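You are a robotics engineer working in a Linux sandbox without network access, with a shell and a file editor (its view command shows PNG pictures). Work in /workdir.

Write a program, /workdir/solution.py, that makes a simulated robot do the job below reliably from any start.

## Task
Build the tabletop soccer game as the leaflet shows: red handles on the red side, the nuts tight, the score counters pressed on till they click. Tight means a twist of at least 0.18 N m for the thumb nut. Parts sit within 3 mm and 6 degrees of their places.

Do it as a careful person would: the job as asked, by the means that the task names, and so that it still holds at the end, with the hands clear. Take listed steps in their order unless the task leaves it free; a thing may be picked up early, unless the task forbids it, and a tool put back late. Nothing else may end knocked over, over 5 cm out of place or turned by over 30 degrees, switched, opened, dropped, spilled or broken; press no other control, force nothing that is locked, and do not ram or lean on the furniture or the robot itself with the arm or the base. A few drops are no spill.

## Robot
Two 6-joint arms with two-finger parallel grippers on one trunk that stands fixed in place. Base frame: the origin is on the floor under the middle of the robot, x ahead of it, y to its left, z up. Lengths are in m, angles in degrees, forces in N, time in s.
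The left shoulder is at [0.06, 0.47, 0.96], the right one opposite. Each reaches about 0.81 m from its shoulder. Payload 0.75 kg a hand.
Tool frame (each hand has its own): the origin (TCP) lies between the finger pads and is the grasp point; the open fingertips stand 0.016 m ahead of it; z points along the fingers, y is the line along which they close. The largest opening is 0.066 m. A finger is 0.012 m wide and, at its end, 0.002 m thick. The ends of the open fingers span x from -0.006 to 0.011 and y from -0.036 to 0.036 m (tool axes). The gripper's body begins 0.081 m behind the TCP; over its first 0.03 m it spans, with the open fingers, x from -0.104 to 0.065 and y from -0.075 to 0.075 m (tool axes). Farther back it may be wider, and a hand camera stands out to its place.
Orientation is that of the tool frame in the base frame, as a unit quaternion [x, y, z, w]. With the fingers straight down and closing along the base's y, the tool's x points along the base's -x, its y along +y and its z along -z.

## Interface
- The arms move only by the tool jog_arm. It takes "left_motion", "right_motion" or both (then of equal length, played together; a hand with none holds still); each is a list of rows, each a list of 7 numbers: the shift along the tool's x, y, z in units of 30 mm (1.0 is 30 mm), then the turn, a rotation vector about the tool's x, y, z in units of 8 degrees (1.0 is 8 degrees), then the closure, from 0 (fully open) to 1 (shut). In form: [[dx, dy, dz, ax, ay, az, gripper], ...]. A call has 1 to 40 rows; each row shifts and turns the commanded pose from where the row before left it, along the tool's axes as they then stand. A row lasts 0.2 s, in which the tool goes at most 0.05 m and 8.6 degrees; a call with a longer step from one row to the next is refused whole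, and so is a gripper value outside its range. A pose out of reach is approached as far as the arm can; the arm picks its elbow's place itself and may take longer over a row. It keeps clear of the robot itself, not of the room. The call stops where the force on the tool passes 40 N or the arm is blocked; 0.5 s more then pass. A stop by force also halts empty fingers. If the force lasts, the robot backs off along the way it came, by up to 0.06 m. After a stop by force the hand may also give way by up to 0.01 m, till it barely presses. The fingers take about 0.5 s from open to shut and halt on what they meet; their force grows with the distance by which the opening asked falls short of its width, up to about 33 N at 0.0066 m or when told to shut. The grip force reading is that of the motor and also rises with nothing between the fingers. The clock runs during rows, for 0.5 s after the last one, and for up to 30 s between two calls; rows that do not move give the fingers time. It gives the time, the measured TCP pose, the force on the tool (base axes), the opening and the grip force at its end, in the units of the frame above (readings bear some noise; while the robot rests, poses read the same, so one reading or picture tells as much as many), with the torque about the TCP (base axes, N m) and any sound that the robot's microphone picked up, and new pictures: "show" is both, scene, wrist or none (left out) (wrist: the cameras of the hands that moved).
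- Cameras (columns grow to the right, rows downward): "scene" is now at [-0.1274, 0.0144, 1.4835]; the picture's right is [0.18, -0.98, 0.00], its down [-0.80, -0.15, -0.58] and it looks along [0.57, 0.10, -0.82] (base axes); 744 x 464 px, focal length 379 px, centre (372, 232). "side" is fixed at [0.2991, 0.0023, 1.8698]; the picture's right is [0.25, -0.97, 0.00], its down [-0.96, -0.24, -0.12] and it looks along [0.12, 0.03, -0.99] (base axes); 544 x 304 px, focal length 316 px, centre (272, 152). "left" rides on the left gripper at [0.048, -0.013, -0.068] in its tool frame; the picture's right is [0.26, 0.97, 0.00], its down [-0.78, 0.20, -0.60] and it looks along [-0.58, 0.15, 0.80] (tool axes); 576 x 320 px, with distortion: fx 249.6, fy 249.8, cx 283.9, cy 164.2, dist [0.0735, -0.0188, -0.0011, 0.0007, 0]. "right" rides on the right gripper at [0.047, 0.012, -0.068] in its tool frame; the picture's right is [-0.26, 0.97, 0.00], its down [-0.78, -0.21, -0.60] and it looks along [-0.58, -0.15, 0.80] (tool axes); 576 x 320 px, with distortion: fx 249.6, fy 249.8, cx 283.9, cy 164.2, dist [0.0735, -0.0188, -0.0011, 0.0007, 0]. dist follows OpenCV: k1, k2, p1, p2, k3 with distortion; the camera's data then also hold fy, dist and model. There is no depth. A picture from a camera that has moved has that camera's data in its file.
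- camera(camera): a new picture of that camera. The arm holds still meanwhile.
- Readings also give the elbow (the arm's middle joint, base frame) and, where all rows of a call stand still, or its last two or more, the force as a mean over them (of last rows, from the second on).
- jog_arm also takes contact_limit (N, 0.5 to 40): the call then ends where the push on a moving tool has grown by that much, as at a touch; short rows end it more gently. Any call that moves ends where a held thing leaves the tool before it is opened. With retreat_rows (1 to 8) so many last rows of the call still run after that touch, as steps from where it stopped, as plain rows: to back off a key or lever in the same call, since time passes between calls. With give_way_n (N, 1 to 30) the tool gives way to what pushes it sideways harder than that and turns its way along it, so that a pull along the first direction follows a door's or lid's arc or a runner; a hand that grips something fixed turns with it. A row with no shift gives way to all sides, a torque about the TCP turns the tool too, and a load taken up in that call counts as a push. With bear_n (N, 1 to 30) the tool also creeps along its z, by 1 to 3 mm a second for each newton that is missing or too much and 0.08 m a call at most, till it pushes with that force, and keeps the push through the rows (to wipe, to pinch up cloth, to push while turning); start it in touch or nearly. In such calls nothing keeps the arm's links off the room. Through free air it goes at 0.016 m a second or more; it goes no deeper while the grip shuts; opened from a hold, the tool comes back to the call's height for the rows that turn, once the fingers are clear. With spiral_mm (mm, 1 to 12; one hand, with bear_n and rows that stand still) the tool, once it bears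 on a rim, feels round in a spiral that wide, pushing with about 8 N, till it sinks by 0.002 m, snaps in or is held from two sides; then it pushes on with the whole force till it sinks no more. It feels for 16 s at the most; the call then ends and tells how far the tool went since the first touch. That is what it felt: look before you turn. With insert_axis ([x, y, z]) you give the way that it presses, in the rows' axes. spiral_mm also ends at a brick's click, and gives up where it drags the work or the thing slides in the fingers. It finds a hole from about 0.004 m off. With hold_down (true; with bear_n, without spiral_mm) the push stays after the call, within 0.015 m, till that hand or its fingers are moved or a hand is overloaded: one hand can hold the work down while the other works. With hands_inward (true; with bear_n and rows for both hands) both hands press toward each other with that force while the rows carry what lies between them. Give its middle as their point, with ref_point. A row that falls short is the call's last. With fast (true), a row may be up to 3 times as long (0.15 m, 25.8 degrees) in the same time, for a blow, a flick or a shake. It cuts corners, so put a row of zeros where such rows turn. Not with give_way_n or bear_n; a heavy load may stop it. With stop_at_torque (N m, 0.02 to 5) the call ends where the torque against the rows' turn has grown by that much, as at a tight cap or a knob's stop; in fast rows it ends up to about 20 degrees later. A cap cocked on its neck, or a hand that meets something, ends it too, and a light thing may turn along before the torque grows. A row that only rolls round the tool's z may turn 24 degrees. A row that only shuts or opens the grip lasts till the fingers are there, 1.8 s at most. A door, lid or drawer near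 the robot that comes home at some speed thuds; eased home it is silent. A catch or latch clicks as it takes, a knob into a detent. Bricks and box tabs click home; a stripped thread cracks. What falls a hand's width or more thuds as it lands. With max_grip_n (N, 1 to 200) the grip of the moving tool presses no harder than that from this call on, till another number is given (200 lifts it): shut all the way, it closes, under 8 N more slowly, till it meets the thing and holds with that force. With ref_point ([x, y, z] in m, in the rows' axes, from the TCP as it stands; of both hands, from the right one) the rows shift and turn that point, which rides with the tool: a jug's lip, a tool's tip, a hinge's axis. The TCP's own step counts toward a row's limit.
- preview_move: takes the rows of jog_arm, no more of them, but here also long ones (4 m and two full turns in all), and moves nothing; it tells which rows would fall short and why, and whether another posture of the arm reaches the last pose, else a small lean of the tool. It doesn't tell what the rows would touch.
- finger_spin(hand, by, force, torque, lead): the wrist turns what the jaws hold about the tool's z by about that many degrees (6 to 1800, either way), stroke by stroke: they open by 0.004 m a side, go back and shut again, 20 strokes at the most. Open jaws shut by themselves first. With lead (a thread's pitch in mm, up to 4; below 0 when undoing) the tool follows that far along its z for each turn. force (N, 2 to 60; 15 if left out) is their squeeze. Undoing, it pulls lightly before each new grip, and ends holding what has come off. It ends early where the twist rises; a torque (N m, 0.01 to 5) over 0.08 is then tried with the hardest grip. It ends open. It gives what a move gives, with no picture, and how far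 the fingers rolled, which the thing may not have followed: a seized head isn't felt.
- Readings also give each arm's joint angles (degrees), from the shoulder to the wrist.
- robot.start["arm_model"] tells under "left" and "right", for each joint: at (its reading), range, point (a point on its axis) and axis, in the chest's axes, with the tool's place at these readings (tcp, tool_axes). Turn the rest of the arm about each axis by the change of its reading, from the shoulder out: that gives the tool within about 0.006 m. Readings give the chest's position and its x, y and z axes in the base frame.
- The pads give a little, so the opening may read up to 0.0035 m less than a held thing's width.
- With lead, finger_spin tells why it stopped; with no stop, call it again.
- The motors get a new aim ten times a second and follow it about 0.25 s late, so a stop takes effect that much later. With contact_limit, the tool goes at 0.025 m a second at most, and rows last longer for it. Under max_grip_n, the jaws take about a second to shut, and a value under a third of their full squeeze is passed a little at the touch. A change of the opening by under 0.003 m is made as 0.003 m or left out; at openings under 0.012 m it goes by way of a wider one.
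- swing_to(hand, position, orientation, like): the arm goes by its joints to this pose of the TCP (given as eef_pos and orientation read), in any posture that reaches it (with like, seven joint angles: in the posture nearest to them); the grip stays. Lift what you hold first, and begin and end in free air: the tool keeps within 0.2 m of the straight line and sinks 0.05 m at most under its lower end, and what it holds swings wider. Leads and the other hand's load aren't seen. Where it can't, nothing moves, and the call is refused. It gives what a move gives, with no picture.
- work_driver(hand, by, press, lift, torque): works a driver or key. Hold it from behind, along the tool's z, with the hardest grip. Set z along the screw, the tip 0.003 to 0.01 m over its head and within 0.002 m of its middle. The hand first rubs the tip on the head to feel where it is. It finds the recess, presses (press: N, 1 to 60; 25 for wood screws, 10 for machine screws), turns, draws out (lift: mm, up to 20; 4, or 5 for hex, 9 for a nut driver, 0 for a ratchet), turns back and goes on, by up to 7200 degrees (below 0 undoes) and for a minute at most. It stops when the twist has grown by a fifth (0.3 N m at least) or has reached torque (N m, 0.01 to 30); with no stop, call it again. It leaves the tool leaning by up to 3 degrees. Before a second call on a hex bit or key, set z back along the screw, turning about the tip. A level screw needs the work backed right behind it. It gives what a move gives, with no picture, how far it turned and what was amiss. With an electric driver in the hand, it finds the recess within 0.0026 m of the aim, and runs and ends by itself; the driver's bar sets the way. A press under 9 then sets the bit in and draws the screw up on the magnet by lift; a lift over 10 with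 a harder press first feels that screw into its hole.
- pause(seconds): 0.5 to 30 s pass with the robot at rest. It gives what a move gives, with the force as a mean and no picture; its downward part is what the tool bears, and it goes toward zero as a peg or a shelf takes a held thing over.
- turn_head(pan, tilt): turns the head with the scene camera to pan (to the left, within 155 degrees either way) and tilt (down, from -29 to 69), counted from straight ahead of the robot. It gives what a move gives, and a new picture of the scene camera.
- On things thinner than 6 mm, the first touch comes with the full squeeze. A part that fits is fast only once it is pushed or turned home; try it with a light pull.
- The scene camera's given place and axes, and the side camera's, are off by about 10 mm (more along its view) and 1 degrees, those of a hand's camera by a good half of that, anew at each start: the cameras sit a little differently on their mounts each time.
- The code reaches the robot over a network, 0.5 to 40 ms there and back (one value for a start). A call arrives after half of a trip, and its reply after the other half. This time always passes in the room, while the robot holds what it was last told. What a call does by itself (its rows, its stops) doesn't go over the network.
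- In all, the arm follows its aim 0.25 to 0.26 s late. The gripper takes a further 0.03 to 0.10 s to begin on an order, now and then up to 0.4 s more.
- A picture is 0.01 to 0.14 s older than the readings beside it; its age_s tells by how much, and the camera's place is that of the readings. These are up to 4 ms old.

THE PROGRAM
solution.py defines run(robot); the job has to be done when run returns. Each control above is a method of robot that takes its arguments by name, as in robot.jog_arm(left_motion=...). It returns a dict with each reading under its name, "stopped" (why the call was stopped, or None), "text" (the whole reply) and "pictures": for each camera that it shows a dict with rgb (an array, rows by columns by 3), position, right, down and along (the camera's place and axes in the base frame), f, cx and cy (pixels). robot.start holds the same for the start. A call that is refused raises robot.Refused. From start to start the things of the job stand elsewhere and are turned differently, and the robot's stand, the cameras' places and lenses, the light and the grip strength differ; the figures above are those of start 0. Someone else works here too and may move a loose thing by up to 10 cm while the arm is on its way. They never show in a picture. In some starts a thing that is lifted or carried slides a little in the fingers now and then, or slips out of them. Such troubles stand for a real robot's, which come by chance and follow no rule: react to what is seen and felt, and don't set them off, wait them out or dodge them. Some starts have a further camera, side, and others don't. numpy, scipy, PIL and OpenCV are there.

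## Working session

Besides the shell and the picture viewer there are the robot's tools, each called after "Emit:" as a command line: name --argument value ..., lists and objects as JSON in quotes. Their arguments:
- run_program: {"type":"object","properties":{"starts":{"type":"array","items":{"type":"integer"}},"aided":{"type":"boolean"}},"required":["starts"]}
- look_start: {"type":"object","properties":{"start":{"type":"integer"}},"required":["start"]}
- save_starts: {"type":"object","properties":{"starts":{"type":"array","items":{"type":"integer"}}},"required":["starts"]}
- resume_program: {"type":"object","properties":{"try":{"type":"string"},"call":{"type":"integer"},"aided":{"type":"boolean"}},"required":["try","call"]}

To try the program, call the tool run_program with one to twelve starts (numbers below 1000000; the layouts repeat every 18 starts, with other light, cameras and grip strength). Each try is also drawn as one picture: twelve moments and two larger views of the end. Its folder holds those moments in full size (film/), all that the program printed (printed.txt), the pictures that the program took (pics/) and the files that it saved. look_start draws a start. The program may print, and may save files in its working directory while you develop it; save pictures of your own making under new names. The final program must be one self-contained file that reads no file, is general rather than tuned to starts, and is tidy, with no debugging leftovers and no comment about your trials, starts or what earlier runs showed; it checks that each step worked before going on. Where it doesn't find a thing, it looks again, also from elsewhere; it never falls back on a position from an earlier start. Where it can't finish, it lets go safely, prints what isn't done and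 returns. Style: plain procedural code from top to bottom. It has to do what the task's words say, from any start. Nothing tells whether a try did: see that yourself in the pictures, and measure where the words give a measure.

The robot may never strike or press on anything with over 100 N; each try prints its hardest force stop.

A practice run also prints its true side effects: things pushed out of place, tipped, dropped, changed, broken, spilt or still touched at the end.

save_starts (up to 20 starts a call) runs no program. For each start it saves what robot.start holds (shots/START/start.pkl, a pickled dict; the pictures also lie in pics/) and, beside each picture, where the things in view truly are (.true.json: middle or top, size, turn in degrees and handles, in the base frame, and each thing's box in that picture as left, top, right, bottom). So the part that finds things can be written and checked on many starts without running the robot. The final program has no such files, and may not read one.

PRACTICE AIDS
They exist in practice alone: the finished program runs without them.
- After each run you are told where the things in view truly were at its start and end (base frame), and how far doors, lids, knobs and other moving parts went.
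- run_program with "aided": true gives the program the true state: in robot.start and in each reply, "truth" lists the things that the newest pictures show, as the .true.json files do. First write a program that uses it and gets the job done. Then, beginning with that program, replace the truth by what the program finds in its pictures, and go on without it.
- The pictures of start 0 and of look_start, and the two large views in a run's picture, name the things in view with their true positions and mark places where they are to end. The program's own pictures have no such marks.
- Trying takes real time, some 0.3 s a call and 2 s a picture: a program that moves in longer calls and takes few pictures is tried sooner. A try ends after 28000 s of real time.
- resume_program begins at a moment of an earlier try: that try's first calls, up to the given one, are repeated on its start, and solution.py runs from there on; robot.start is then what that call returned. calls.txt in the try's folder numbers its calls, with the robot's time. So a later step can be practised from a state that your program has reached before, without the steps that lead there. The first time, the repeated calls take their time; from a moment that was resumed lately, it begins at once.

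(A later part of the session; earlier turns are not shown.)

Emit:
run_program --starts '[0,1,2,6,8,9,11,12,13,15,16,17]' --aided true

```text
start 0: the program crashed; ended at 4403 s after 2737 calls; force stops 0; side effects: none; picture: runs/039_start0/film.png
truly, at the start (base frame, m): soccer game box middle [0.532, 0.03, 0.784], turned 1.0 degrees; red keeper rod middle [0.502, 0.374, 0.787], turned -88.0 degrees; blue striker rod middle [0.499, 0.48, 0.787], turned -88.0 degrees; red striker rod middle [0.503, 0.318, 0.787], turned -88.0 degrees; blue keeper rod middle [0.501, 0.425, 0.787], turned -88.0 degrees; red goal middle [0.631, -0.212, 0.783], turned 84.0 degrees; top rail middle [0.532, -0.301, 0.762], turned 1.0 degrees; blue goal middle [0.525, -0.227, 0.783], turned -89.0 degrees; top rail middle [0.533, -0.355, 0.762], turned 1.0 degrees; red score counter middle [0.359, -0.136, 0.753], turned -179.0 degrees; thumb nut middle [0.704, -0.211, 0.751], turned -79.0 degrees; thumb nut middle [0.605, -0.149, 0.755], turned -89.0 degrees; blue score counter middle [0.411, -0.125, 0.756], turned 127.0 degrees; thumb nut middle [0.545, -0.15, 0.755], turned -89.0 degrees; thumb nut middle [0.478, -0.13, 0.755], turned 53.0 degrees; soccer parts board middle [0.532, -0.253, 0.748], turned -89.0 degrees
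truly, at the end (base frame, m): soccer game box middle [0.49, 0.089, 0.784], turned 67.0 degrees; red keeper rod middle [0.468, -0.007, 0.785], turned 67.0 degrees; blue striker rod middle [0.458, 0.066, 0.785], turned -112.0 degrees; red striker rod middle [0.519, 0.109, 0.785], turned 67.0 degrees; blue keeper rod middle [0.507, 0.182, 0.785], turned -113.0 degrees; red goal middle [0.436, -0.043, 0.785], turned 67.0 degrees; top rail middle [0.565, 0.059, 0.814], turned 67.0 degrees; blue goal middle [0.546, 0.222, 0.785], turned -112.0 degrees; top rail middle [0.417, 0.121, 0.814], turned 67.0 degrees; red score counter middle [0.436, -0.043, 0.828], turned -113.0 degrees; thumb nut middle [0.613, 0.174, 0.827], turned -148.0 degrees; thumb nut middle [0.464, 0.236, 0.827], turned -98.0 degrees; blue score counter middle [0.546, 0.222, 0.828], turned 66.0 degrees; thumb nut middle [0.517, -0.057, 0.827], turned -129.0 degrees; thumb nut middle [0.367, 0.005, 0.827], turned 54.0 degrees; soccer parts board middle [0.532, -0.253, 0.748], turned -89.0 degrees
Traceback (most recent call last):
  File "solution.py", line 2211, in run
    assemble()
    ~~~~~~~~^^
  File "solution.py", line 2191, in assemble
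    if not persist(part["name"], advance, part):
           ~~~~~~~^^^^^^^^^^^^^^^^^^^^^^^^^^^^^
  File "solution.py", line 2078, in persist
    if step(*arguments):
       ~~~~^^^^^^^^^^^^
  File "solution.py", line 2150, in advance
    if not locate(part):
           ~~~~~~^^^^^^
  File "solution.py", line 1255, in locate
    if thing["T"] is not None and look_for(thing):
                                  ~~~~~~~~^^^^^^^
  File "solution.py", line 1233, in look_for
    view = look_at(sample_points(thing, thing["T"]), 0.16 + 0.5 * size + 0.4 * (within - 0.035), [thing])
  File "solution.py", line 1224, in look_at
    travel(hand, tools[cost.argmin()])
    ~~~~~~^^^^^^^^^^^^^^^^^^^^^^^^^^^^
  File "solution.py", line 1154, in travel
    follow({hand: np.vstack([joints_for(hand, line(here, A, 0.02)), across - arm["offsets"], joints_for(hand, line(B, T, 0.02))])})
    ~~~~~~^^^^^^^^^^^^^^^^^^^^^^^^^^^^^^^^^^^^^^^^^^^^^^^^^^^^^^^^^^^^^^^^^^^^^^^^^^^^^^^^^^^^^^^^^^^^^^^^^^^^^^^^^^^^^^^^^^^^^^^^^
  File "solution.py", line 281, in follow
    command({hand: commands_for(hand, path, rest) for hand, path in paths.items()}, **options)
    ~~~~~~~^^^^^^^^^^^^^^^^^^^^^^^^^^^^^^^^^^^^^^^^^^^^^^^^^^^^^^^^^^^^^^^^^^^^^^^^^^^^^^^^^^^
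  File "solution.py", line 267, in command
    reply = call("jog_arm", **{hand + "_motion": rows[hand][first:first + 40] for hand in aims}, **options)
  File "solution.py", line 191, in call
    STATE["reply"] = getattr(STATE["robot"], control)(**arguments)
                     ~~~~~~~~~~~~~~~~~~~~~~~~~~~~~~~~^^^^^^^^^^^^^
  File "solution.py", line 2228, in f
    if r.get('clock',0)>CAP[0]: raise TimeoutError('dev cap')
                                ^^^^^^^^^^^^^^^^^^^^^^^^^^^^^
TimeoutError: dev cap

start 1: the program ran to its end; ended at 2059 s after 1067 calls; force stops 0; side effects: none; picture: runs/039_start1/film.png
truly, at the start (base frame, m): soccer game box middle [0.482, 0.033, 0.784], turned -90.0 degrees; red keeper rod middle [0.457, 0.32, 0.787], turned -86.0 degrees; blue striker rod middle [0.406, 0.467, 0.775], turned 96.0 degrees; red striker rod middle [0.46, 0.265, 0.787], turned -86.0 degrees; blue keeper rod middle [0.453, 0.371, 0.787], turned -86.0 degrees; red goal middle [0.606, -0.265, 0.783], turned 170.0 degrees; top rail middle [0.465, -0.353, 0.762], turned 177.0 degrees; blue goal middle [0.468, -0.272, 0.783], turned 22.0 degrees; top rail middle [0.485, -0.402, 0.762], turned 0.0 degrees; red score counter middle [0.333, -0.161, 0.753], turned 90.0 degrees; thumb nut middle [0.383, -0.281, 0.755], turned 178.0 degrees; thumb nut middle [0.56, -0.197, 0.755], turned -90.0 degrees; blue score counter middle [0.311, -0.283, 0.754], turned -157.0 degrees; thumb nut middle [0.39, -0.198, 0.755], turned -8.0 degrees; thumb nut middle [0.652, -0.117, 0.747], turned 164.0 degrees; soccer parts board middle [0.485, -0.3, 0.748], turned -90.0 degrees
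truly, at the end (base frame, m): soccer game box middle [0.464, 0.021, 0.784], turned -90.0 degrees; red keeper rod middle [0.443, 0.114, 0.785], turned -90.0 degrees; blue striker rod middle [0.486, 0.055, 0.785], turned 90.0 degrees; red striker rod middle [0.444, -0.012, 0.785], turned -90.0 degrees; blue keeper rod middle [0.484, -0.075, 0.785], turned 90.0 degrees; red goal middle [0.464, 0.165, 0.785], turned -90.0 degrees; top rail middle [0.545, 0.022, 0.814], turned 90.0 degrees; blue goal middle [0.465, -0.123, 0.785], turned 90.0 degrees; top rail middle [0.382, 0.022, 0.814], turned 90.0 degrees; red score counter middle [0.333, -0.161, 0.753], turned 90.0 degrees; thumb nut middle [0.498, -0.09, 0.757], turned -75.0 degrees; thumb nut middle [0.56, -0.197, 0.755], turned -90.0 degrees; blue score counter middle [0.311, -0.283, 0.754], turned -157.0 degrees; thumb nut middle [0.383, -0.104, 0.827], turned -108.0 degrees; thumb nut middle [0.652, -0.117, 0.747], turned 164.0 degrees; rod rack middle [0.459, 0.346, 0.772], turned -86.0 degrees

start 2: the program ran to its end; ended at 3596 s after 2224 calls; force stops 0; side effects: none; picture: runs/039_start2/film.png
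truly, at the start (base frame, m): soccer game box middle [0.459, 0.1, 0.784], turned -169.0 degrees; red keeper rod middle [0.507, 0.398, 0.787], turned -78.0 degrees; blue striker rod middle [0.398, 0.567, 0.748], turned 86.0 degrees; red striker rod middle [0.518, 0.344, 0.787], turned -78.0 degrees; blue keeper rod middle [0.496, 0.449, 0.787], turned -78.0 degrees; red goal middle [0.646, -0.217, 0.783], turned -179.0 degrees; top rail middle [0.625, -0.295, 0.757], turned 173.0 degrees; blue goal middle [0.557, -0.154, 0.783], turned 176.0 degrees; top rail middle [0.496, -0.38, 0.757], turned 12.0 degrees; red score counter middle [0.406, -0.156, 0.756], turned 83.0 degrees; thumb nut middle [0.641, -0.123, 0.755], turned -101.0 degrees; thumb nut middle [0.372, -0.216, 0.755], turned -134.0 degrees; blue score counter middle [0.386, -0.262, 0.756], turned -45.0 degrees; thumb nut middle [0.366, -0.31, 0.755], turned -101.0 degrees; thumb nut middle [0.328, -0.112, 0.751], turned 6.0 degrees; rod rack middle [0.505, 0.424, 0.772], turned -78.0 degrees
truly, at the end (base frame, m): soccer game box middle [0.395, 0.072, 0.784], turned -99.0 degrees; red keeper rod middle [0.39, 0.169, 0.785], turned -99.0 degrees; blue striker rod middle [0.422, 0.101, 0.785], turned 81.0 degrees; red striker rod middle [0.372, 0.045, 0.785], turned -100.0 degrees; blue keeper rod middle [0.401, -0.024, 0.785], turned 81.0 degrees; red goal middle [0.419, 0.213, 0.785], turned -99.0 degrees; top rail middle [0.316, 0.085, 0.814], turned -99.0 degrees; blue goal middle [0.372, -0.07, 0.785], turned 81.0 degrees; top rail middle [0.475, 0.059, 0.814], turned -99.0 degrees; red score counter middle [0.419, 0.213, 0.828], turned -99.0 degrees; thumb nut middle [0.495, 0.182, 0.827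], turned -110.0 degrees; thumb nut middle [0.455, -0.065, 0.827], turned -31.0 degrees; blue score counter middle [0.372, -0.07, 0.828], turned -100.0 degrees; thumb nut middle [0.295, -0.039, 0.827], turned 165.0 degrees; thumb nut middle [0.335, 0.208, 0.827], turned -49.0 degrees; rod rack middle [0.505, 0.424, 0.772], turned -78.0 degrees

start 6: the program crashed; ended at 4405 s after 2334 calls; force stops 2, the hardest at 64 N; side effects: none; picture: runs/039_start6/film.png
truly, at the start (base frame, m): soccer game box middle [0.474, 0.193, 0.784], turned -85.0 degrees; red keeper rod middle [0.516, 0.497, 0.787], turned -85.0 degrees; blue striker rod middle [0.507, 0.603, 0.787], turned -85.0 degrees; red striker rod middle [0.521, 0.442, 0.787], turned -85.0 degrees; blue keeper rod middle [0.512, 0.548, 0.787], turned -85.0 degrees; red goal middle [0.602, -0.115, 0.783], turned 124.0 degrees; top rail middle [0.485, -0.198, 0.762], turned 0.0 degrees; blue goal middle [0.411, -0.136, 0.783], turned -97.0 degrees; top rail middle [0.513, -0.297, 0.75], turned 3.0 degrees; red score counter middle [0.338, -0.062, 0.756], turned 177.0 degrees; thumb nut middle [0.63, -0.024, 0.755], turned 171.0 degrees; thumb nut middle [0.658, -0.194, 0.751], turned 57.0 degrees; blue score counter middle [0.317, -0.126, 0.755], turned 161.0 degrees; thumb nut middle [0.5, -0.047, 0.755], turned -90.0 degrees; thumb nut middle [0.443, -0.072, 0.755], turned 56.0 degrees; soccer parts board middle [0.485, -0.15, 0.748], turned -90.0 degrees
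truly, at the end (base frame, m): soccer game box middle [0.384, 0.202, 0.784], turned -88.0 degrees; red keeper rod middle [0.353, 0.298, 0.785], turned -88.0 degrees; blue striker rod middle [0.393, 0.232, 0.785], turned 92.0 degrees; red striker rod middle [0.363, 0.17, 0.785], turned -88.0 degrees; blue keeper rod middle [0.397, 0.105, 0.785], turned 92.0 degrees; red goal middle [0.378, 0.346, 0.785], turned -88.0 degrees; top rail middle [0.303, 0.198, 0.814], turned 92.0 degrees; blue goal middle [0.388, 0.057, 0.785], turned 92.0 degrees; top rail middle [0.464, 0.204, 0.814], turned 92.0 degrees; red score counter middle [0.34, -0.057, 0.756], turned 176.0 degrees; thumb nut middle [0.491, 0.119, 0.754], turned 31.0 degrees; thumb nut middle [0.46, 0.329, 0.827], turned 46.0 degrees; blue score counter middle [0.297, -0.116, 0.751], turned 172.0 degrees; thumb nut middle [0.298, 0.323, 0.827], turned 129.0 degrees; thumb nut middle [0.307, 0.074, 0.827], turned 122.0 degrees; rod rack middle [0.517, 0.524, 0.772], turned -85.0 degrees
Traceback (most recent call last):
  File "solution.py", line 2211, in run
    assemble()
    ~~~~~~~~^^
  File "solution.py", line 2191, in assemble
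    if not persist(part["name"], advance, part):
           ~~~~~~~^^^^^^^^^^^^^^^^^^^^^^^^^^^^^
  File "solution.py", line 2078, in persist
    if step(*arguments):
       ~~~~^^^^^^^^^^^^
  File "solution.py", line 2150, in advance
    if not locate(part):
           ~~~~~~^^^^^^
  File "solution.py", line 1265, in locate
    view = look_at(spot + block(-60, 60, -70, 70, 15, 16) * MM, 0.22)
  File "solution.py", line 1223, in look_at
    park(other_hand(hand))
    ~~~~^^^^^^^^^^^^^^^^^^
  File "solution.py", line 1161, in park
    travel(hand, spot)
    ~~~~~~^^^^^^^^^^^^
  File "solution.py", line 1154, in travel
    follow({hand: np.vstack([joints_for(hand, line(here, A, 0.02)), across - arm["offsets"], joints_for(hand, line(B, T, 0.02))])})
    ~~~~~~^^^^^^^^^^^^^^^^^^^^^^^^^^^^^^^^^^^^^^^^^^^^^^^^^^^^^^^^^^^^^^^^^^^^^^^^^^^^^^^^^^^^^^^^^^^^^^^^^^^^^^^^^^^^^^^^^^^^^^^^^
  File "solution.py", line 281, in follow
    command({hand: commands_for(hand, path, rest) for hand, path in paths.items()}, **options)
    ~~~~~~~^^^^^^^^^^^^^^^^^^^^^^^^^^^^^^^^^^^^^^^^^^^^^^^^^^^^^^^^^^^^^^^^^^^^^^^^^^^^^^^^^^^
  File "solution.py", line 267, in command
    reply = call("jog_arm", **{hand + "_motion": rows[hand][first:first + 40] for hand in aims}, **options)
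  File "solution.py", line 191, in call
    STATE["reply"] = getattr(STATE["robot"], control)(**arguments)
                     ~~~~~~~~~~~~~~~~~~~~~~~~~~~~~~~~^^^^^^^^^^^^^
  File "solution.py", line 2228, in f
    if r.get('clock',0)>CAP[0]: raise TimeoutError('dev cap')
                                ^^^^^^^^^^^^^^^^^^^^^^^^^^^^^
TimeoutError: dev cap

start 8: the program ran to its end; ended at 2208 s after 968 calls; force stops 0; side effects: none; picture: runs/039_start8/film.png
truly, at the start (base frame, m): soccer game box middle [0.482, 0.022, 0.784], turned 154.0 degrees; red keeper rod middle [0.488, 0.336, 0.787], turned -91.0 degrees; blue striker rod middle [0.49, 0.443, 0.787], turned -91.0 degrees; red striker rod middle [0.487, 0.281, 0.787], turned -91.0 degrees; blue keeper rod middle [0.489, 0.387, 0.787], turned -91.0 degrees; red goal middle [0.593, -0.274, 0.783], turned -90.0 degrees; top rail middle [0.485, -0.348, 0.762], turned 0.0 degrees; blue goal middle [0.486, -0.267, 0.783], turned -171.0 degrees; top rail middle [0.515, -0.411, 0.762], turned 176.0 degrees; red score counter middle [0.365, -0.2, 0.762], turned -90.0 degrees; thumb nut middle [0.62, -0.197, 0.755], turned -90.0 degrees; thumb nut middle [0.311, -0.251, 0.749], turned -27.0 degrees; blue score counter middle [0.397, -0.237, 0.756], turned 80.0 degrees; thumb nut middle [0.448, -0.178, 0.755], turned 114.0 degrees; thumb nut middle [0.566, -0.225, 0.755], turned -18.0 degrees; soccer parts board middle [0.485, -0.3, 0.748], turned -90.0 degrees
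truly, at the end (base frame, m): soccer game box middle [0.379, 0.028, 0.784], turned 90.0 degrees; red keeper rod middle [0.399, -0.067, 0.785], turned 90.0 degrees; blue striker rod middle [0.358, -0.003, 0.785], turned -90.0 degrees; red striker rod middle [0.398, 0.062, 0.785], turned 90.0 degrees; blue keeper rod middle [0.359, 0.125, 0.785], turned -90.0 degrees; red goal middle [0.379, -0.116, 0.785], turned 90.0 degrees; top rail middle [0.485, -0.348, 0.762], turned 0.0 degrees; blue goal middle [0.379, 0.172, 0.785], turned -90.0 degrees; top rail middle [0.621, -0.027, 0.746], turned -120.0 degrees; red score counter middle [0.365, -0.2, 0.762], turned -90.0 degrees; thumb nut middle [0.62, -0.197, 0.755], turned -90.0 degrees; thumb nut middle [0.311, -0.251, 0.749], turned -27.0 degrees; blue score counter middle [0.397, -0.237, 0.756], turned 90.0 degrees; thumb nut middle [0.448, -0.178, 0.755], turned 114.0 degrees; thumb nut middle [0.566, -0.225, 0.755], turned -18.0 degrees; rod rack middle [0.492, 0.361, 0.772], turned -91.0 degrees

start 9: the program ran to its end; ended at 4171 s after 2584 calls; force stops 0; side effects: none; picture: runs/039_start9/film.png
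truly, at the start (base frame, m): soccer game box middle [0.515, 0.13, 0.784], turned -96.0 degrees; red keeper rod middle [0.559, 0.434, 0.787], turned -81.0 degrees; blue striker rod middle [0.543, 0.539, 0.787], turned -81.0 degrees; red striker rod middle [0.567, 0.379, 0.787], turned -81.0 degrees; blue keeper rod middle [0.551, 0.485, 0.787], turned -81.0 degrees; red goal middle [0.66, -0.176, 0.783], turned 83.0 degrees; top rail middle [0.535, -0.248, 0.762], turned 0.0 degrees; blue goal middle [0.529, -0.174, 0.783], turned -90.0 degrees; top rail middle [0.553, -0.338, 0.757], turned 15.0 degrees; red score counter middle [0.364, -0.113, 0.754], turned 169.0 degrees; thumb nut middle [0.658, -0.076, 0.755], turned 40.0 degrees; thumb nut middle [0.61, -0.097, 0.755], turned -90.0 degrees; blue score counter middle [0.432, -0.146, 0.756], turned 43.0 degrees; thumb nut middle [0.55, -0.097, 0.755], turned -90.0 degrees; thumb nut middle [0.494, -0.086, 0.755], turned 5.0 degrees; soccer parts board middle [0.535, -0.2, 0.748], turned -90.0 degrees
truly, at the end (base frame, m): soccer game box middle [0.416, 0.132, 0.784], turned -93.0 degrees; red keeper rod middle [0.4, 0.23, 0.785], turned -93.0 degrees; blue striker rod middle [0.438, 0.161, 0.785], turned 87.0 degrees; red striker rod middle [0.395, 0.103, 0.785], turned -93.0 degrees; blue keeper rod middle [0.43, 0.038, 0.785], turned 87.0 degrees; red goal middle [0.424, 0.276, 0.785], turned -93.0 degrees; top rail middle [0.336, 0.136, 0.814], turned 87.0 degrees; blue goal middle [0.41, -0.011, 0.785], turned 87.0 degrees; top rail middle [0.496, 0.129, 0.814], turned 87.0 degrees; red score counter middle [0.424, 0.276, 0.828], turned 86.0 degrees; thumb nut middle [0.504, 0.253, 0.827], turned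 -3.0 degrees; thumb nut middle [0.342, 0.261, 0.827], turned -113.0 degrees; blue score counter middle [0.41, -0.011, 0.828], turned 87.0 degrees; thumb nut middle [0.491, 0.003, 0.827], turned -69.0 degrees; thumb nut middle [0.329, 0.011, 0.827], turned -5.0 degrees; rod rack middle [0.559, 0.459, 0.772], turned -81.0 degrees

start 11: the program ran to its end; ended at 4078 s after 2426 calls; force stops 0; side effects: none; picture: runs/039_start11/film.png
truly, at the start (base frame, m): soccer game box middle [0.469, 0.032, 0.784], turned -176.0 degrees; red keeper rod middle [0.512, 0.32, 0.787], turned -91.0 degrees; blue striker rod middle [0.513, 0.427, 0.787], turned -91.0 degrees; red striker rod middle [0.511, 0.265, 0.787], turned -91.0 degrees; blue keeper rod middle [0.512, 0.372, 0.787], turned -91.0 degrees; red goal middle [0.592, -0.268, 0.783], turned -89.0 degrees; top rail middle [0.595, -0.338, 0.76], turned 177.0 degrees; blue goal middle [0.478, -0.27, 0.783], turned -89.0 degrees; top rail middle [0.437, -0.419, 0.76], turned -9.0 degrees; red score counter middle [0.376, -0.167, 0.756], turned 109.0 degrees; thumb nut middle [0.618, -0.191, 0.755], turned -89.0 degrees; thumb nut middle [0.311, -0.188, 0.752], turned 81.0 degrees; blue score counter middle [0.363, -0.257, 0.756], turned -35.0 degrees; thumb nut middle [0.498, -0.193, 0.755], turned -89.0 degrees; thumb nut middle [0.56, -0.212, 0.755], turned 161.0 degrees; soccer parts board middle [0.485, -0.296, 0.748], turned -89.0 degrees
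truly, at the end (base frame, m): soccer game box middle [0.38, 0.041, 0.784], turned -92.0 degrees; red keeper rod middle [0.365, 0.138, 0.785], turned -92.0 degrees; blue striker rod middle [0.401, 0.074, 0.785], turned 88.0 degrees; red striker rod middle [0.36, 0.011, 0.785], turned -92.0 degrees; blue keeper rod middle [0.398, -0.056, 0.785], turned 88.0 degrees; red goal middle [0.384, 0.184, 0.785], turned -92.0 degrees; top rail middle [0.3, 0.044, 0.814], turned -92.0 degrees; blue goal middle [0.376, -0.103, 0.785], turned 88.0 degrees; top rail middle [0.461, 0.039, 0.814], turned 88.0 degrees; red score counter middle [0.364, -0.156, 0.754], turned 119.0 degrees; thumb nut middle [0.303, 0.169, 0.827], turned -93.0 degrees; thumb nut middle [0.465, 0.163, 0.827], turned -107.0 degrees; blue score counter middle [0.376, -0.103, 0.828], turned -92.0 degrees; thumb nut middle [0.457, -0.087, 0.827], turned -4.0 degrees; thumb nut middle [0.295, -0.081, 0.827], turned -179.0 degrees; rod rack middle [0.515, 0.346, 0.772], turned -91.0 degrees

start 12: the program crashed; ended at 4401 s after 2721 calls; force stops 2, the hardest at 60 N; side effects: mg red score is still touched; picture: runs/039_start12/film.png
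truly, at the start (base frame, m): soccer game box middle [0.483, 0.064, 0.784], turned 9.0 degrees; red keeper rod middle [0.494, 0.347, 0.787], turned -95.0 degrees; blue striker rod middle [0.502, 0.453, 0.787], turned -95.0 degrees; red striker rod middle [0.489, 0.292, 0.787], turned -95.0 degrees; blue keeper rod middle [0.498, 0.398, 0.787], turned -95.0 degrees; red goal middle [0.59, -0.241, 0.783], turned -84.0 degrees; top rail middle [0.49, -0.325, 0.762], turned 6.0 degrees; blue goal middle [0.499, -0.249, 0.783], turned -9.0 degrees; top rail middle [0.495, -0.379, 0.762], turned 6.0 degrees; red score counter middle [0.335, -0.181, 0.756], turned 127.0 degrees; thumb nut middle [0.609, -0.162, 0.755], turned -84.0 degrees; thumb nut middle [0.469, -0.168, 0.755], turned -103.0 degrees; blue score counter middle [0.315, -0.283, 0.755], turned -174.0 degrees; thumb nut middle [0.44, -0.247, 0.755], turned -2.0 degrees; thumb nut middle [0.374, -0.283, 0.755], turned -33.0 degrees; rod rack middle [0.499, 0.372, 0.772], turned -95.0 degrees
truly, at the end (base frame, m): soccer game box middle [0.382, -0.039, 0.784], turned 66.0 degrees; red keeper rod middle [0.369, -0.136, 0.785], turned 66.0 degrees; blue striker rod middle [0.352, -0.064, 0.785], turned -114.0 degrees; red striker rod middle [0.414, -0.022, 0.785], turned 66.0 degrees; blue keeper rod middle [0.405, 0.056, 0.785], turned -114.0 degrees; red goal middle [0.323, -0.17, 0.785], turned 66.0 degrees; top rail middle [0.454, -0.072, 0.814], turned 66.0 degrees; blue goal middle [0.441, 0.091, 0.785], turned -114.0 degrees; top rail middle [0.309, -0.006, 0.814], turned 65.0 degrees; red score counter middle [0.327, -0.171, 0.839], turned -115.0 degrees; thumb nut middle [0.359, 0.108, 0.827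], turned -83.0 degrees; thumb nut middle [0.256, -0.12, 0.827], turned -168.0 degrees; blue score counter middle [0.441, 0.091, 0.828], turned 65.0 degrees; thumb nut middle [0.404, -0.186, 0.827], turned 91.0 degrees; thumb nut middle [0.507, 0.042, 0.827], turned 112.0 degrees; soccer parts board middle [0.512, -0.336, 0.748], turned -77.0 degrees
Traceback (most recent call last):
  File "solution.py", line 2211, in run
    assemble()
    ~~~~~~~~^^
  File "solution.py", line 2191, in assemble
    if not persist(part["name"], advance, part):
           ~~~~~~~^^^^^^^^^^^^^^^^^^^^^^^^^^^^^
  File "solution.py", line 2078, in persist
    if step(*arguments):
       ~~~~^^^^^^^^^^^^
  File "solution.py", line 2171, in advance
    move(part)
    ~~~~^^^^^^
  File "solution.py", line 2131, in move
    FITTERS[part["kind"]](hop["hand"], inverse(THINGS["box"]["T"]) @ hop["after"])
    ~~~~~~~~~~~~~~~~~~~~~^^^^^^^^^^^^^^^^^^^^^^^^^^^^^^^^^^^^^^^^^^^^^^^^^^^^^^^^^
  File "solution.py", line 2044, in fit_counter
    T = enter(hand, seat, 2.2, (0.6, 0.6), sounding=True)
  File "solution.py", line 1877, in enter
    glide(hand, raised(tool_pose(hand), 3 * MM))
    ~~~~~^^^^^^^^^^^^^^^^^^^^^^^^^^^^^^^^^^^^^^^
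  File "solution.py", line 308, in glide
    follow({hand: joints_for(hand, line(tool_pose(hand), T, step))}, free=free)
    ~~~~~~^^^^^^^^^^^^^^^^^^^^^^^^^^^^^^^^^^^^^^^^^^^^^^^^^^^^^^^^^^^^^^^^^^^^^
  File "solution.py", line 281, in follow
    command({hand: commands_for(hand, path, rest) for hand, path in paths.items()}, **options)
    ~~~~~~~^^^^^^^^^^^^^^^^^^^^^^^^^^^^^^^^^^^^^^^^^^^^^^^^^^^^^^^^^^^^^^^^^^^^^^^^^^^^^^^^^^^
  File "solution.py", line 267, in command
    reply = call("jog_arm", **{hand + "_motion": rows[hand][first:first + 40] for hand in aims}, **options)
  File "solution.py", line 191, in call
    STATE["reply"] = getattr(STATE["robot"], control)(**arguments)
                     ~~~~~~~~~~~~~~~~~~~~~~~~~~~~~~~~^^^^^^^^^^^^^
  File "solution.py", line 2228, in f
    if r.get('clock',0)>CAP[0]: raise TimeoutError('dev cap')
                                ^^^^^^^^^^^^^^^^^^^^^^^^^^^^^
TimeoutError: dev cap

start 13: the program ran to its end; ended at 3609 s after 2239 calls; force stops 0; side effects: none; picture: runs/039_start13/film.png
truly, at the start (base frame, m): soccer game box middle [0.533, 0.122, 0.784], turned -145.0 degrees; red keeper rod middle [0.498, 0.4, 0.787], turned -90.0 degrees; blue striker rod middle [0.498, 0.507, 0.787], turned -90.0 degrees; red striker rod middle [0.498, 0.345, 0.787], turned -90.0 degrees; blue keeper rod middle [0.498, 0.452, 0.787], turned -90.0 degrees; red goal middle [0.645, -0.207, 0.783], turned 35.0 degrees; top rail middle [0.472, -0.292, 0.762], turned -1.0 degrees; blue goal middle [0.529, -0.224, 0.783], turned -90.0 degrees; top rail middle [0.556, -0.357, 0.762], turned 4.0 degrees; red score counter middle [0.366, -0.145, 0.755], turned 163.0 degrees; thumb nut middle [0.693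, -0.113, 0.752], turned 27.0 degrees; thumb nut middle [0.536, -0.155, 0.755], turned -14.0 degrees; blue score counter middle [0.415, -0.222, 0.762], turned -90.0 degrees; thumb nut middle [0.434, -0.185, 0.755], turned 7.0 degrees; thumb nut middle [0.641, -0.311, 0.755], turned 92.0 degrees; soccer parts board middle [0.535, -0.25, 0.748], turned -90.0 degrees
truly, at the end (base frame, m): soccer game box middle [0.418, 0.065, 0.784], turned -91.0 degrees; red keeper rod middle [0.401, 0.161, 0.785], turned -91.0 degrees; blue striker rod middle [0.441, 0.099, 0.785], turned 89.0 degrees; red striker rod middle [0.397, 0.032, 0.785], turned -91.0 degrees; blue keeper rod middle [0.437, -0.028, 0.785], turned 89.0 degrees; red goal middle [0.422, 0.208, 0.785], turned -91.0 degrees; top rail middle [0.337, 0.067, 0.814], turned 89.0 degrees; blue goal middle [0.416, -0.079, 0.785], turned 89.0 degrees; top rail middle [0.499, 0.064, 0.814], turned 89.0 degrees; red score counter middle [0.422, 0.208, 0.828], turned 88.0 degrees; thumb nut middle [0.502, 0.188, 0.827], turned -3.0 degrees; thumb nut middle [0.496, -0.062, 0.827], turned 61.0 degrees; blue score counter middle [0.416, -0.079, 0.828], turned 89.0 degrees; thumb nut middle [0.334, -0.058, 0.827], turned 112.0 degrees; thumb nut middle [0.34, 0.192, 0.827], turned 34.0 degrees; rod rack middle [0.501, 0.426, 0.772], turned -90.0 degrees

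start 15: the program ran to its end; ended at 3204 s after 2054 calls; force stops 0; side effects: none; picture: runs/039_start15/film.png
truly, at the start (base frame, m): soccer game box middle [0.487, -0.002, 0.784], turned -168.0 degrees; red keeper rod middle [0.469, 0.339, 0.787], turned -99.0 degrees; blue striker rod middle [0.486, 0.445, 0.787], turned -99.0 degrees; red striker rod middle [0.415, 0.252, 0.753], turned 85.0 degrees; blue keeper rod middle [0.477, 0.39, 0.787], turned -99.0 degrees; red goal middle [0.621, -0.299, 0.783], turned -82.0 degrees; top rail middle [0.485, -0.348, 0.762], turned 0.0 degrees; blue goal middle [0.486, -0.266, 0.783], turned 43.0 degrees; top rail middle [0.485, -0.402, 0.762], turned 0.0 degrees; red score counter middle [0.317, -0.238, 0.755], turned -160.0 degrees; thumb nut middle [0.641, -0.203, 0.755], turned 37.0 degrees; thumb nut middle [0.56, -0.197, 0.755], turned -90.0 degrees; blue score counter middle [0.374, -0.307, 0.756], turned 101.0 degrees; thumb nut middle [0.384, -0.176, 0.755], turned -166.0 degrees; thumb nut middle [0.404, -0.23, 0.755], turned 3.0 degrees; soccer parts board middle [0.485, -0.3, 0.748], turned -90.0 degrees
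truly, at the end (base frame, m): soccer game box middle [0.372, 0.015, 0.784], turned -88.0 degrees; red keeper rod middle [0.348, 0.112, 0.785], turned -88.0 degrees; blue striker rod middle [0.391, 0.05, 0.785], turned 92.0 degrees; red striker rod middle [0.352, -0.015, 0.785], turned -88.0 degrees; blue keeper rod middle [0.395, -0.081, 0.785], turned 92.0 degrees; red goal middle [0.367, 0.159, 0.785], turned -88.0 degrees; top rail middle [0.452, 0.019, 0.814], turned 92.0 degrees; blue goal middle [0.378, -0.128, 0.785], turned 92.0 degrees; top rail middle [0.291, 0.013, 0.814], turned -87.0 degrees; red score counter middle [0.367, 0.159, 0.828], turned -87.0 degrees; thumb nut middle [0.448, 0.143, 0.827], turned -132.0 degrees; thumb nut middle [0.286, 0.137, 0.827], turned -127.0 degrees; blue score counter middle [0.378, -0.128, 0.828], turned 92.0 degrees; thumb nut middle [0.458, -0.106, 0.827], turned -165.0 degrees; thumb nut middle [0.296, -0.113, 0.827], turned 57.0 degrees; rod rack middle [0.476, 0.364, 0.772], turned -99.0 degrees

start 16: the program ran to its end; ended at 3182 s after 2032 calls; force stops 0; side effects: none; picture: runs/039_start16/film.png
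truly, at the start (base frame, m): soccer game box middle [0.417, 0.079, 0.784], turned 173.0 degrees; red keeper rod middle [0.463, 0.406, 0.787], turned -89.0 degrees; blue striker rod middle [0.46, 0.512, 0.787], turned -89.0 degrees; red striker rod middle [0.464, 0.351, 0.787], turned -89.0 degrees; blue keeper rod middle [0.461, 0.457, 0.787], turned -89.0 degrees; red goal middle [0.54, -0.222, 0.783], turned -79.0 degrees; top rail middle [0.481, -0.31, 0.762], turned -162.0 degrees; blue goal middle [0.428, -0.243, 0.783], turned -79.0 degrees; top rail middle [0.537, -0.356, 0.762], turned 12.0 degrees; red score counter middle [0.367, -0.172, 0.756], turned -38.0 degrees; thumb nut middle [0.35, -0.279, 0.755], turned 102.0 degrees; thumb nut middle [0.539, -0.133, 0.755], turned 131.0 degrees; blue score counter middle [0.289, -0.245, 0.756], turned -164.0 degrees; thumb nut middle [0.447, -0.174, 0.755], turned -20.0 degrees; thumb nut middle [0.272, -0.323, 0.751], turned -122.0 degrees; soccer parts board middle [0.438, -0.268, 0.748], turned -79.0 degrees
truly, at the end (base frame, m): soccer game box middle [0.34, 0.043, 0.784], turned -91.0 degrees; red keeper rod middle [0.32, 0.14, 0.785], turned -91.0 degrees; blue striker rod middle [0.36, 0.073, 0.785], turned 90.0 degrees; red striker rod middle [0.32, 0.013, 0.785], turned -91.0 degrees; blue keeper rod middle [0.358, -0.051, 0.785], turned 89.0 degrees; red goal middle [0.341, 0.187, 0.785], turned -91.0 degrees; top rail middle [0.421, 0.042, 0.814], turned -91.0 degrees; blue goal middle [0.338, -0.102, 0.785], turned 89.0 degrees; top rail middle [0.259, 0.044, 0.814], turned 90.0 degrees; red score counter middle [0.341, 0.187, 0.828], turned -91.0 degrees; thumb nut middle [0.419, -0.083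, 0.827], turned -12.0 degrees; thumb nut middle [0.26, 0.168, 0.827], turned 88.0 degrees; blue score counter middle [0.338, -0.102, 0.828], turned -90.0 degrees; thumb nut middle [0.258, -0.082, 0.827], turned 60.0 degrees; thumb nut middle [0.422, 0.167, 0.827], turned 67.0 degrees; rod rack middle [0.466, 0.432, 0.772], turned -89.0 degrees

start 17: the program ran to its end; ended at 3625 s after 2241 calls; force stops 0; side effects: none; picture: runs/039_start17/film.png
truly, at the start (base frame, m): soccer game box middle [0.557, 0.076, 0.784], turned -91.0 degrees; red keeper rod middle [0.525, 0.378, 0.787], turned -98.0 degrees; blue striker rod middle [0.54, 0.484, 0.787], turned -98.0 degrees; red striker rod middle [0.517, 0.324, 0.787], turned -98.0 degrees; blue keeper rod middle [0.532, 0.429, 0.787], turned -98.0 degrees; red goal middle [0.614, -0.217, 0.783], turned -6.0 degrees; top rail middle [0.539, -0.298, 0.762], turned 2.0 degrees; blue goal middle [0.531, -0.224, 0.783], turned -88.0 degrees; top rail middle [0.585, -0.366, 0.762], turned 6.0 degrees; red score counter middle [0.417, -0.119, 0.754], turned 114.0 degrees; thumb nut middle [0.681, -0.25, 0.755], turned -132.0 degrees; thumb nut middle [0.678, -0.108, 0.752], turned 97.0 degrees; blue score counter middle [0.377, -0.258, 0.756], turned -177.0 degrees; thumb nut middle [0.697, -0.165, 0.755], turned -18.0 degrees; thumb nut middle [0.586, -0.141, 0.755], turned -4.0 degrees
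truly, at the end (base frame, m): soccer game box middle [0.441, 0.098, 0.784], turned -110.0 degrees; red keeper rod middle [0.454, 0.194, 0.785], turned -110.0 degrees; blue striker rod middle [0.471, 0.12, 0.785], turned 70.0 degrees; red striker rod middle [0.412, 0.077, 0.785], turned -110.0 degrees; blue keeper rod middle [0.429, -0.001, 0.785], turned 70.0 degrees; red goal middle [0.49, 0.233, 0.785], turned -110.0 degrees; top rail middle [0.517, 0.072, 0.814], turned 70.0 degrees; blue goal middle [0.392, -0.037, 0.785], turned 70.0 degrees; top rail middle [0.366, 0.126, 0.814], turned 70.0 degrees; red score counter middle [0.49, 0.233, 0.828], turned 70.0 degrees; thumb nut middle [0.475, -0.047, 0.827], turned 147.0 degrees; thumb nut middle [0.559, 0.188, 0.827], turned 150.0 degrees; blue score counter middle [0.392, -0.037, 0.828], turned -110.0 degrees; thumb nut middle [0.407, 0.243, 0.827], turned -27.0 degrees; thumb nut middle [0.322, 0.008, 0.827], turned 13.0 degrees; rod rack middle [0.532, 0.403, 0.772], turned -98.0 degrees
```

```bash
cd /workdir; sort -k4 -n mem.log | tail -1; cat > sum.sh <<'E'
r=$1; shift
for s in "$@"; do echo "--- $s: $(grep checkpoint runs/${r}_start$s/log.txt | awk '{printf "%s@%d(%d) ", $3,$7,$5}')"; grep -E "^[a-z0-9 ]+: |built|Not fitted" runs/${r}_start$s/log.txt | grep -v "^seating" | cut -c1-110 | uniq -c; done
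E
sh sum.sh 039 0 1 2 6 8 9 11 12 13 15 16 17
```

```text
16:43:26 Mem: 3984 2251 1538 13 449 1733 1.11 1.27 3.08 1/187 9067
--- 0: cal@139(40) stock@379(105) box@571(221) red_goal@712(296) blue_goal@863(382) blue_keeper_rod@952(423) red_keeper_rod@1045(464) blue_striker_rod@1191(529) red_striker_rod@1271(566) rail_1@1356(608) rail_2@1500(678) nut_1@1864(975) nut_2@2521(1478) nut_4@2927(1804) nut_3@3696(2322) red_counter@3863(2404) blue_counter@4398(2736) 
      1 red goal: the fingers don't get down beside it
      1 rail 2: the arm was stopped: stopped in row 6 (right hand): the held thing left the tool; the commanded pose i
      1 nut 2: the arm was stopped: stopped in row 1 (right hand): the held thing left the tool; the commanded pose is
      1 nut 3: the fingers don't get down beside it
      1 blue counter: it doesn't go in
--- 1: cal@141(39) stock@282(72) box@381(131) blue_goal@465(182) red_goal@613(267) red_keeper_rod@693(309) blue_keeper_rod@787(348) red_striker_rod@883(395) blue_striker_rod@971(438) rail_1@1061(482) rail_2@1206(553) nut_3@1571(842) 
      6 nut 2: no grasp reaches it
      1 nut 2: it isn't where it was
      1 nut 2: no grasp reaches it
      1 nut 2: it isn't where it was
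      1 nut 2: no grasp reaches it
      2 nut 2: it isn't where it was
      1 nut 2: no grasp reaches it
      1 Not fitted: nut 1, nut 2, nut 4, red counter, blue counter
--- 2: cal@137(40) stock@285(81) box@392(141) blue_goal@494(202) red_goal@712(321) red_keeper_rod@859(389) blue_keeper_rod@1005(453) red_striker_rod@1089(492) blue_striker_rod@1171(531) rail_2@1265(575) rail_1@1408(643) nut_1@1831(969) nut_2@2227(1290) nut_3@2663(1634) nut_4@3077(1967) blue_counter@3287(2073) red_counter@3481(2182) red_keeper_rod@3535(2206) blue_keeper_rod@3551(2210) red_striker_rod@3559(2213) blue_striker_rod@3578(2217) 
      1 red goal: the fingers don't get down beside it
      1 red keeper rod: the arm was stopped: stopped in row 4 (left hand): the held thing left the tool; the commanded
      1 blue counter: the fingers haven't closed on it
      1 The game is built.
--- 6: cal@135(42) stock@270(71) box@372(131) blue_goal@475(185) red_goal@708(322) red_keeper_rod@777(357) blue_keeper_rod@866(401) red_striker_rod@935(434) blue_striker_rod@1017(472) rail_1@1107(515) rail_2@1261(591) nut_2@1636(905) nut_3@2062(1239) nut_4@2467(1563) 
      1 nut 1: the arm was stopped: a row fell short
      1 nut 1: it isn't to be seen
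      1 nut 1: it isn't where it was
      1 nut 1: it isn't to be seen
      2 nut 1: it isn't where it was
      1 nut 1: it isn't to be seen
      1 nut 1: the arm was stopped: stopped in row 11 (left hand): the force on the tool passed its limit at 48 N (the
      1 nut 1: the arm was stopped: stopped in row 16 (left hand): the force on the tool passed its limit at 64 N (the
--- 8: cal@137(40) stock@277(68) box@370(125) red_goal@460(181) blue_goal@603(263) blue_keeper_rod@673(299) red_keeper_rod@769(341) red_striker_rod@946(416) blue_striker_rod@1014(449) 
     13 rail 1: the box isn't where it was
      1 rail 1: the fingers don't get down beside it
      1 Not fitted: rail 1, rail 2, nut 1, nut 2, nut 3, nut 4, red counter, blue counter
--- 9: cal@142(41) stock@265(70) box@366(130) blue_goal@471(188) red_goal@660(283) red_keeper_rod@750(323) blue_keeper_rod@830(360) blue_striker_rod@917(398) red_striker_rod@1007(442) rail_2@1095(485) rail_1@1278(575) nut_1@1689(908) nut_4@2402(1454) nut_3@2910(1833) nut_2@3367(2194) blue_counter@3615(2316) red_counter@4124(2565) red_keeper_rod@4134(2568) blue_keeper_rod@4141(2571) red_striker_rod@4148(2574) blue_striker_rod@4154(2577) 
      1 nut 3: the fingers don't get down beside it
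      1 nut 3: it isn't where it was
      2 red counter: the fingers don't get down beside it
      1 The game is built.
--- 11: cal@136(39) stock@304(85) box@417(148) blue_goal@520(211) red_goal@679(298) red_keeper_rod@764(338) blue_keeper_rod@858(380) blue_striker_rod@1027(452) red_striker_rod@1100(487) rail_2@1192(529) rail_1@1285(572) nut_3@1802(911) nut_2@2386(1309) nut_4@2798(1639) nut_1@3341(2051) blue_counter@3508(2134) 
      1 blue striker rod: the arm was stopped: stopped in row 6 (left hand): the held thing left the tool; the command
      1 nut 2: it isn't where it was
      1 Not fitted: red counter
--- 12: cal@135(41) stock@230(61) box@336(121) red_goal@426(173) blue_goal@585(255) blue_keeper_rod@658(293) red_keeper_rod@742(330) red_striker_rod@836(370) blue_striker_rod@986(435) rail_2@1364(609) rail_1@1505(679) nut_1@1850(974) nut_3@2191(1269) nut_2@2626(1610) nut_4@3066(1946) blue_counter@3228(2027) 
      2 rail 2: the fingers don't get down beside it
      1 red counter: it doesn't go in
      1 red counter: the arm was stopped: stopped in row 12 (right hand): the force on the tool passed its limit at 60
      1 red counter: it doesn't go in
--- 13: cal@139(40) stock@264(72) box@376(135) blue_goal@465(186) red_goal@621(270) red_keeper_rod@689(304) blue_keeper_rod@783(346) blue_striker_rod@875(384) red_striker_rod@948(420) rail_2@1047(466) rail_1@1208(542) nut_1@1652(883) nut_2@2224(1319) nut_4@2687(1680) nut_3@3107(2009) blue_counter@3204(2059) red_counter@3439(2174) red_keeper_rod@3506(2201) blue_keeper_rod@3513(2204) red_striker_rod@3577(2228) blue_striker_rod@3591(2232) 
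      1 rail 1: the arm was stopped: stopped in row 9 (right hand): the held thing left the tool; the commanded pose i
      1 nut 4: the fingers don't get down beside it
      1 The game is built.
--- 15: cal@131(39) stock@251(68) box@359(126) blue_goal@441(177) red_goal@577(257) red_keeper_rod@647(294) blue_keeper_rod@734(332) blue_striker_rod@816(368) red_striker_rod@898(404) rail_1@1035(475) rail_2@1121(517) nut_2@1521(833) nut_1@1910(1152) nut_4@2290(1472) nut_3@2718(1817) blue_counter@2889(1905) red_counter@3100(2015) red_keeper_rod@3150(2036) blue_keeper_rod@3163(2040) red_striker_rod@3172(2043) blue_striker_rod@3187(2047) 
      1 The game is built.
--- 16: cal@138(39) stock@278(73) box@390(135) blue_goal@476(186) red_goal@615(266) red_keeper_rod@692(305) blue_keeper_rod@792(349) red_striker_rod@883(391) blue_striker_rod@963(429) rail_1@1045(471) rail_2@1128(512) nut_2@1537(832) nut_1@1899(1135) nut_4@2316(1476) nut_3@2721(1800) blue_counter@2896(1892) red_counter@3131(2013) red_keeper_rod@3141(2016) blue_keeper_rod@3148(2019) red_striker_rod@3156(2022) blue_striker_rod@3165(2025) 
      1 red counter: the fingers haven't closed on it
      1 The game is built.
--- 17: cal@139(40) stock@265(66) box@364(122) blue_goal@453(167) red_goal@590(246) red_keeper_rod@673(284) blue_keeper_rod@763(327) red_striker_rod@844(365) blue_striker_rod@924(401) rail_1@1009(441) rail_2@1189(534) nut_1@1579(837) nut_4@2204(1304) nut_2@2621(1630) nut_3@3109(1994) blue_counter@3265(2074) red_counter@3519(2200) red_keeper_rod@3579(2225) blue_keeper_rod@3588(2228) red_striker_rod@3597(2231) blue_striker_rod@3607(2234) 
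      1 rail 2: the arm was stopped: stopped in row 5 (right hand): the held thing left the tool; the commanded pose i
      1 nut 1: it isn't where it was
      1 red counter: the fingers haven't closed on it
      1 The game is built.
```

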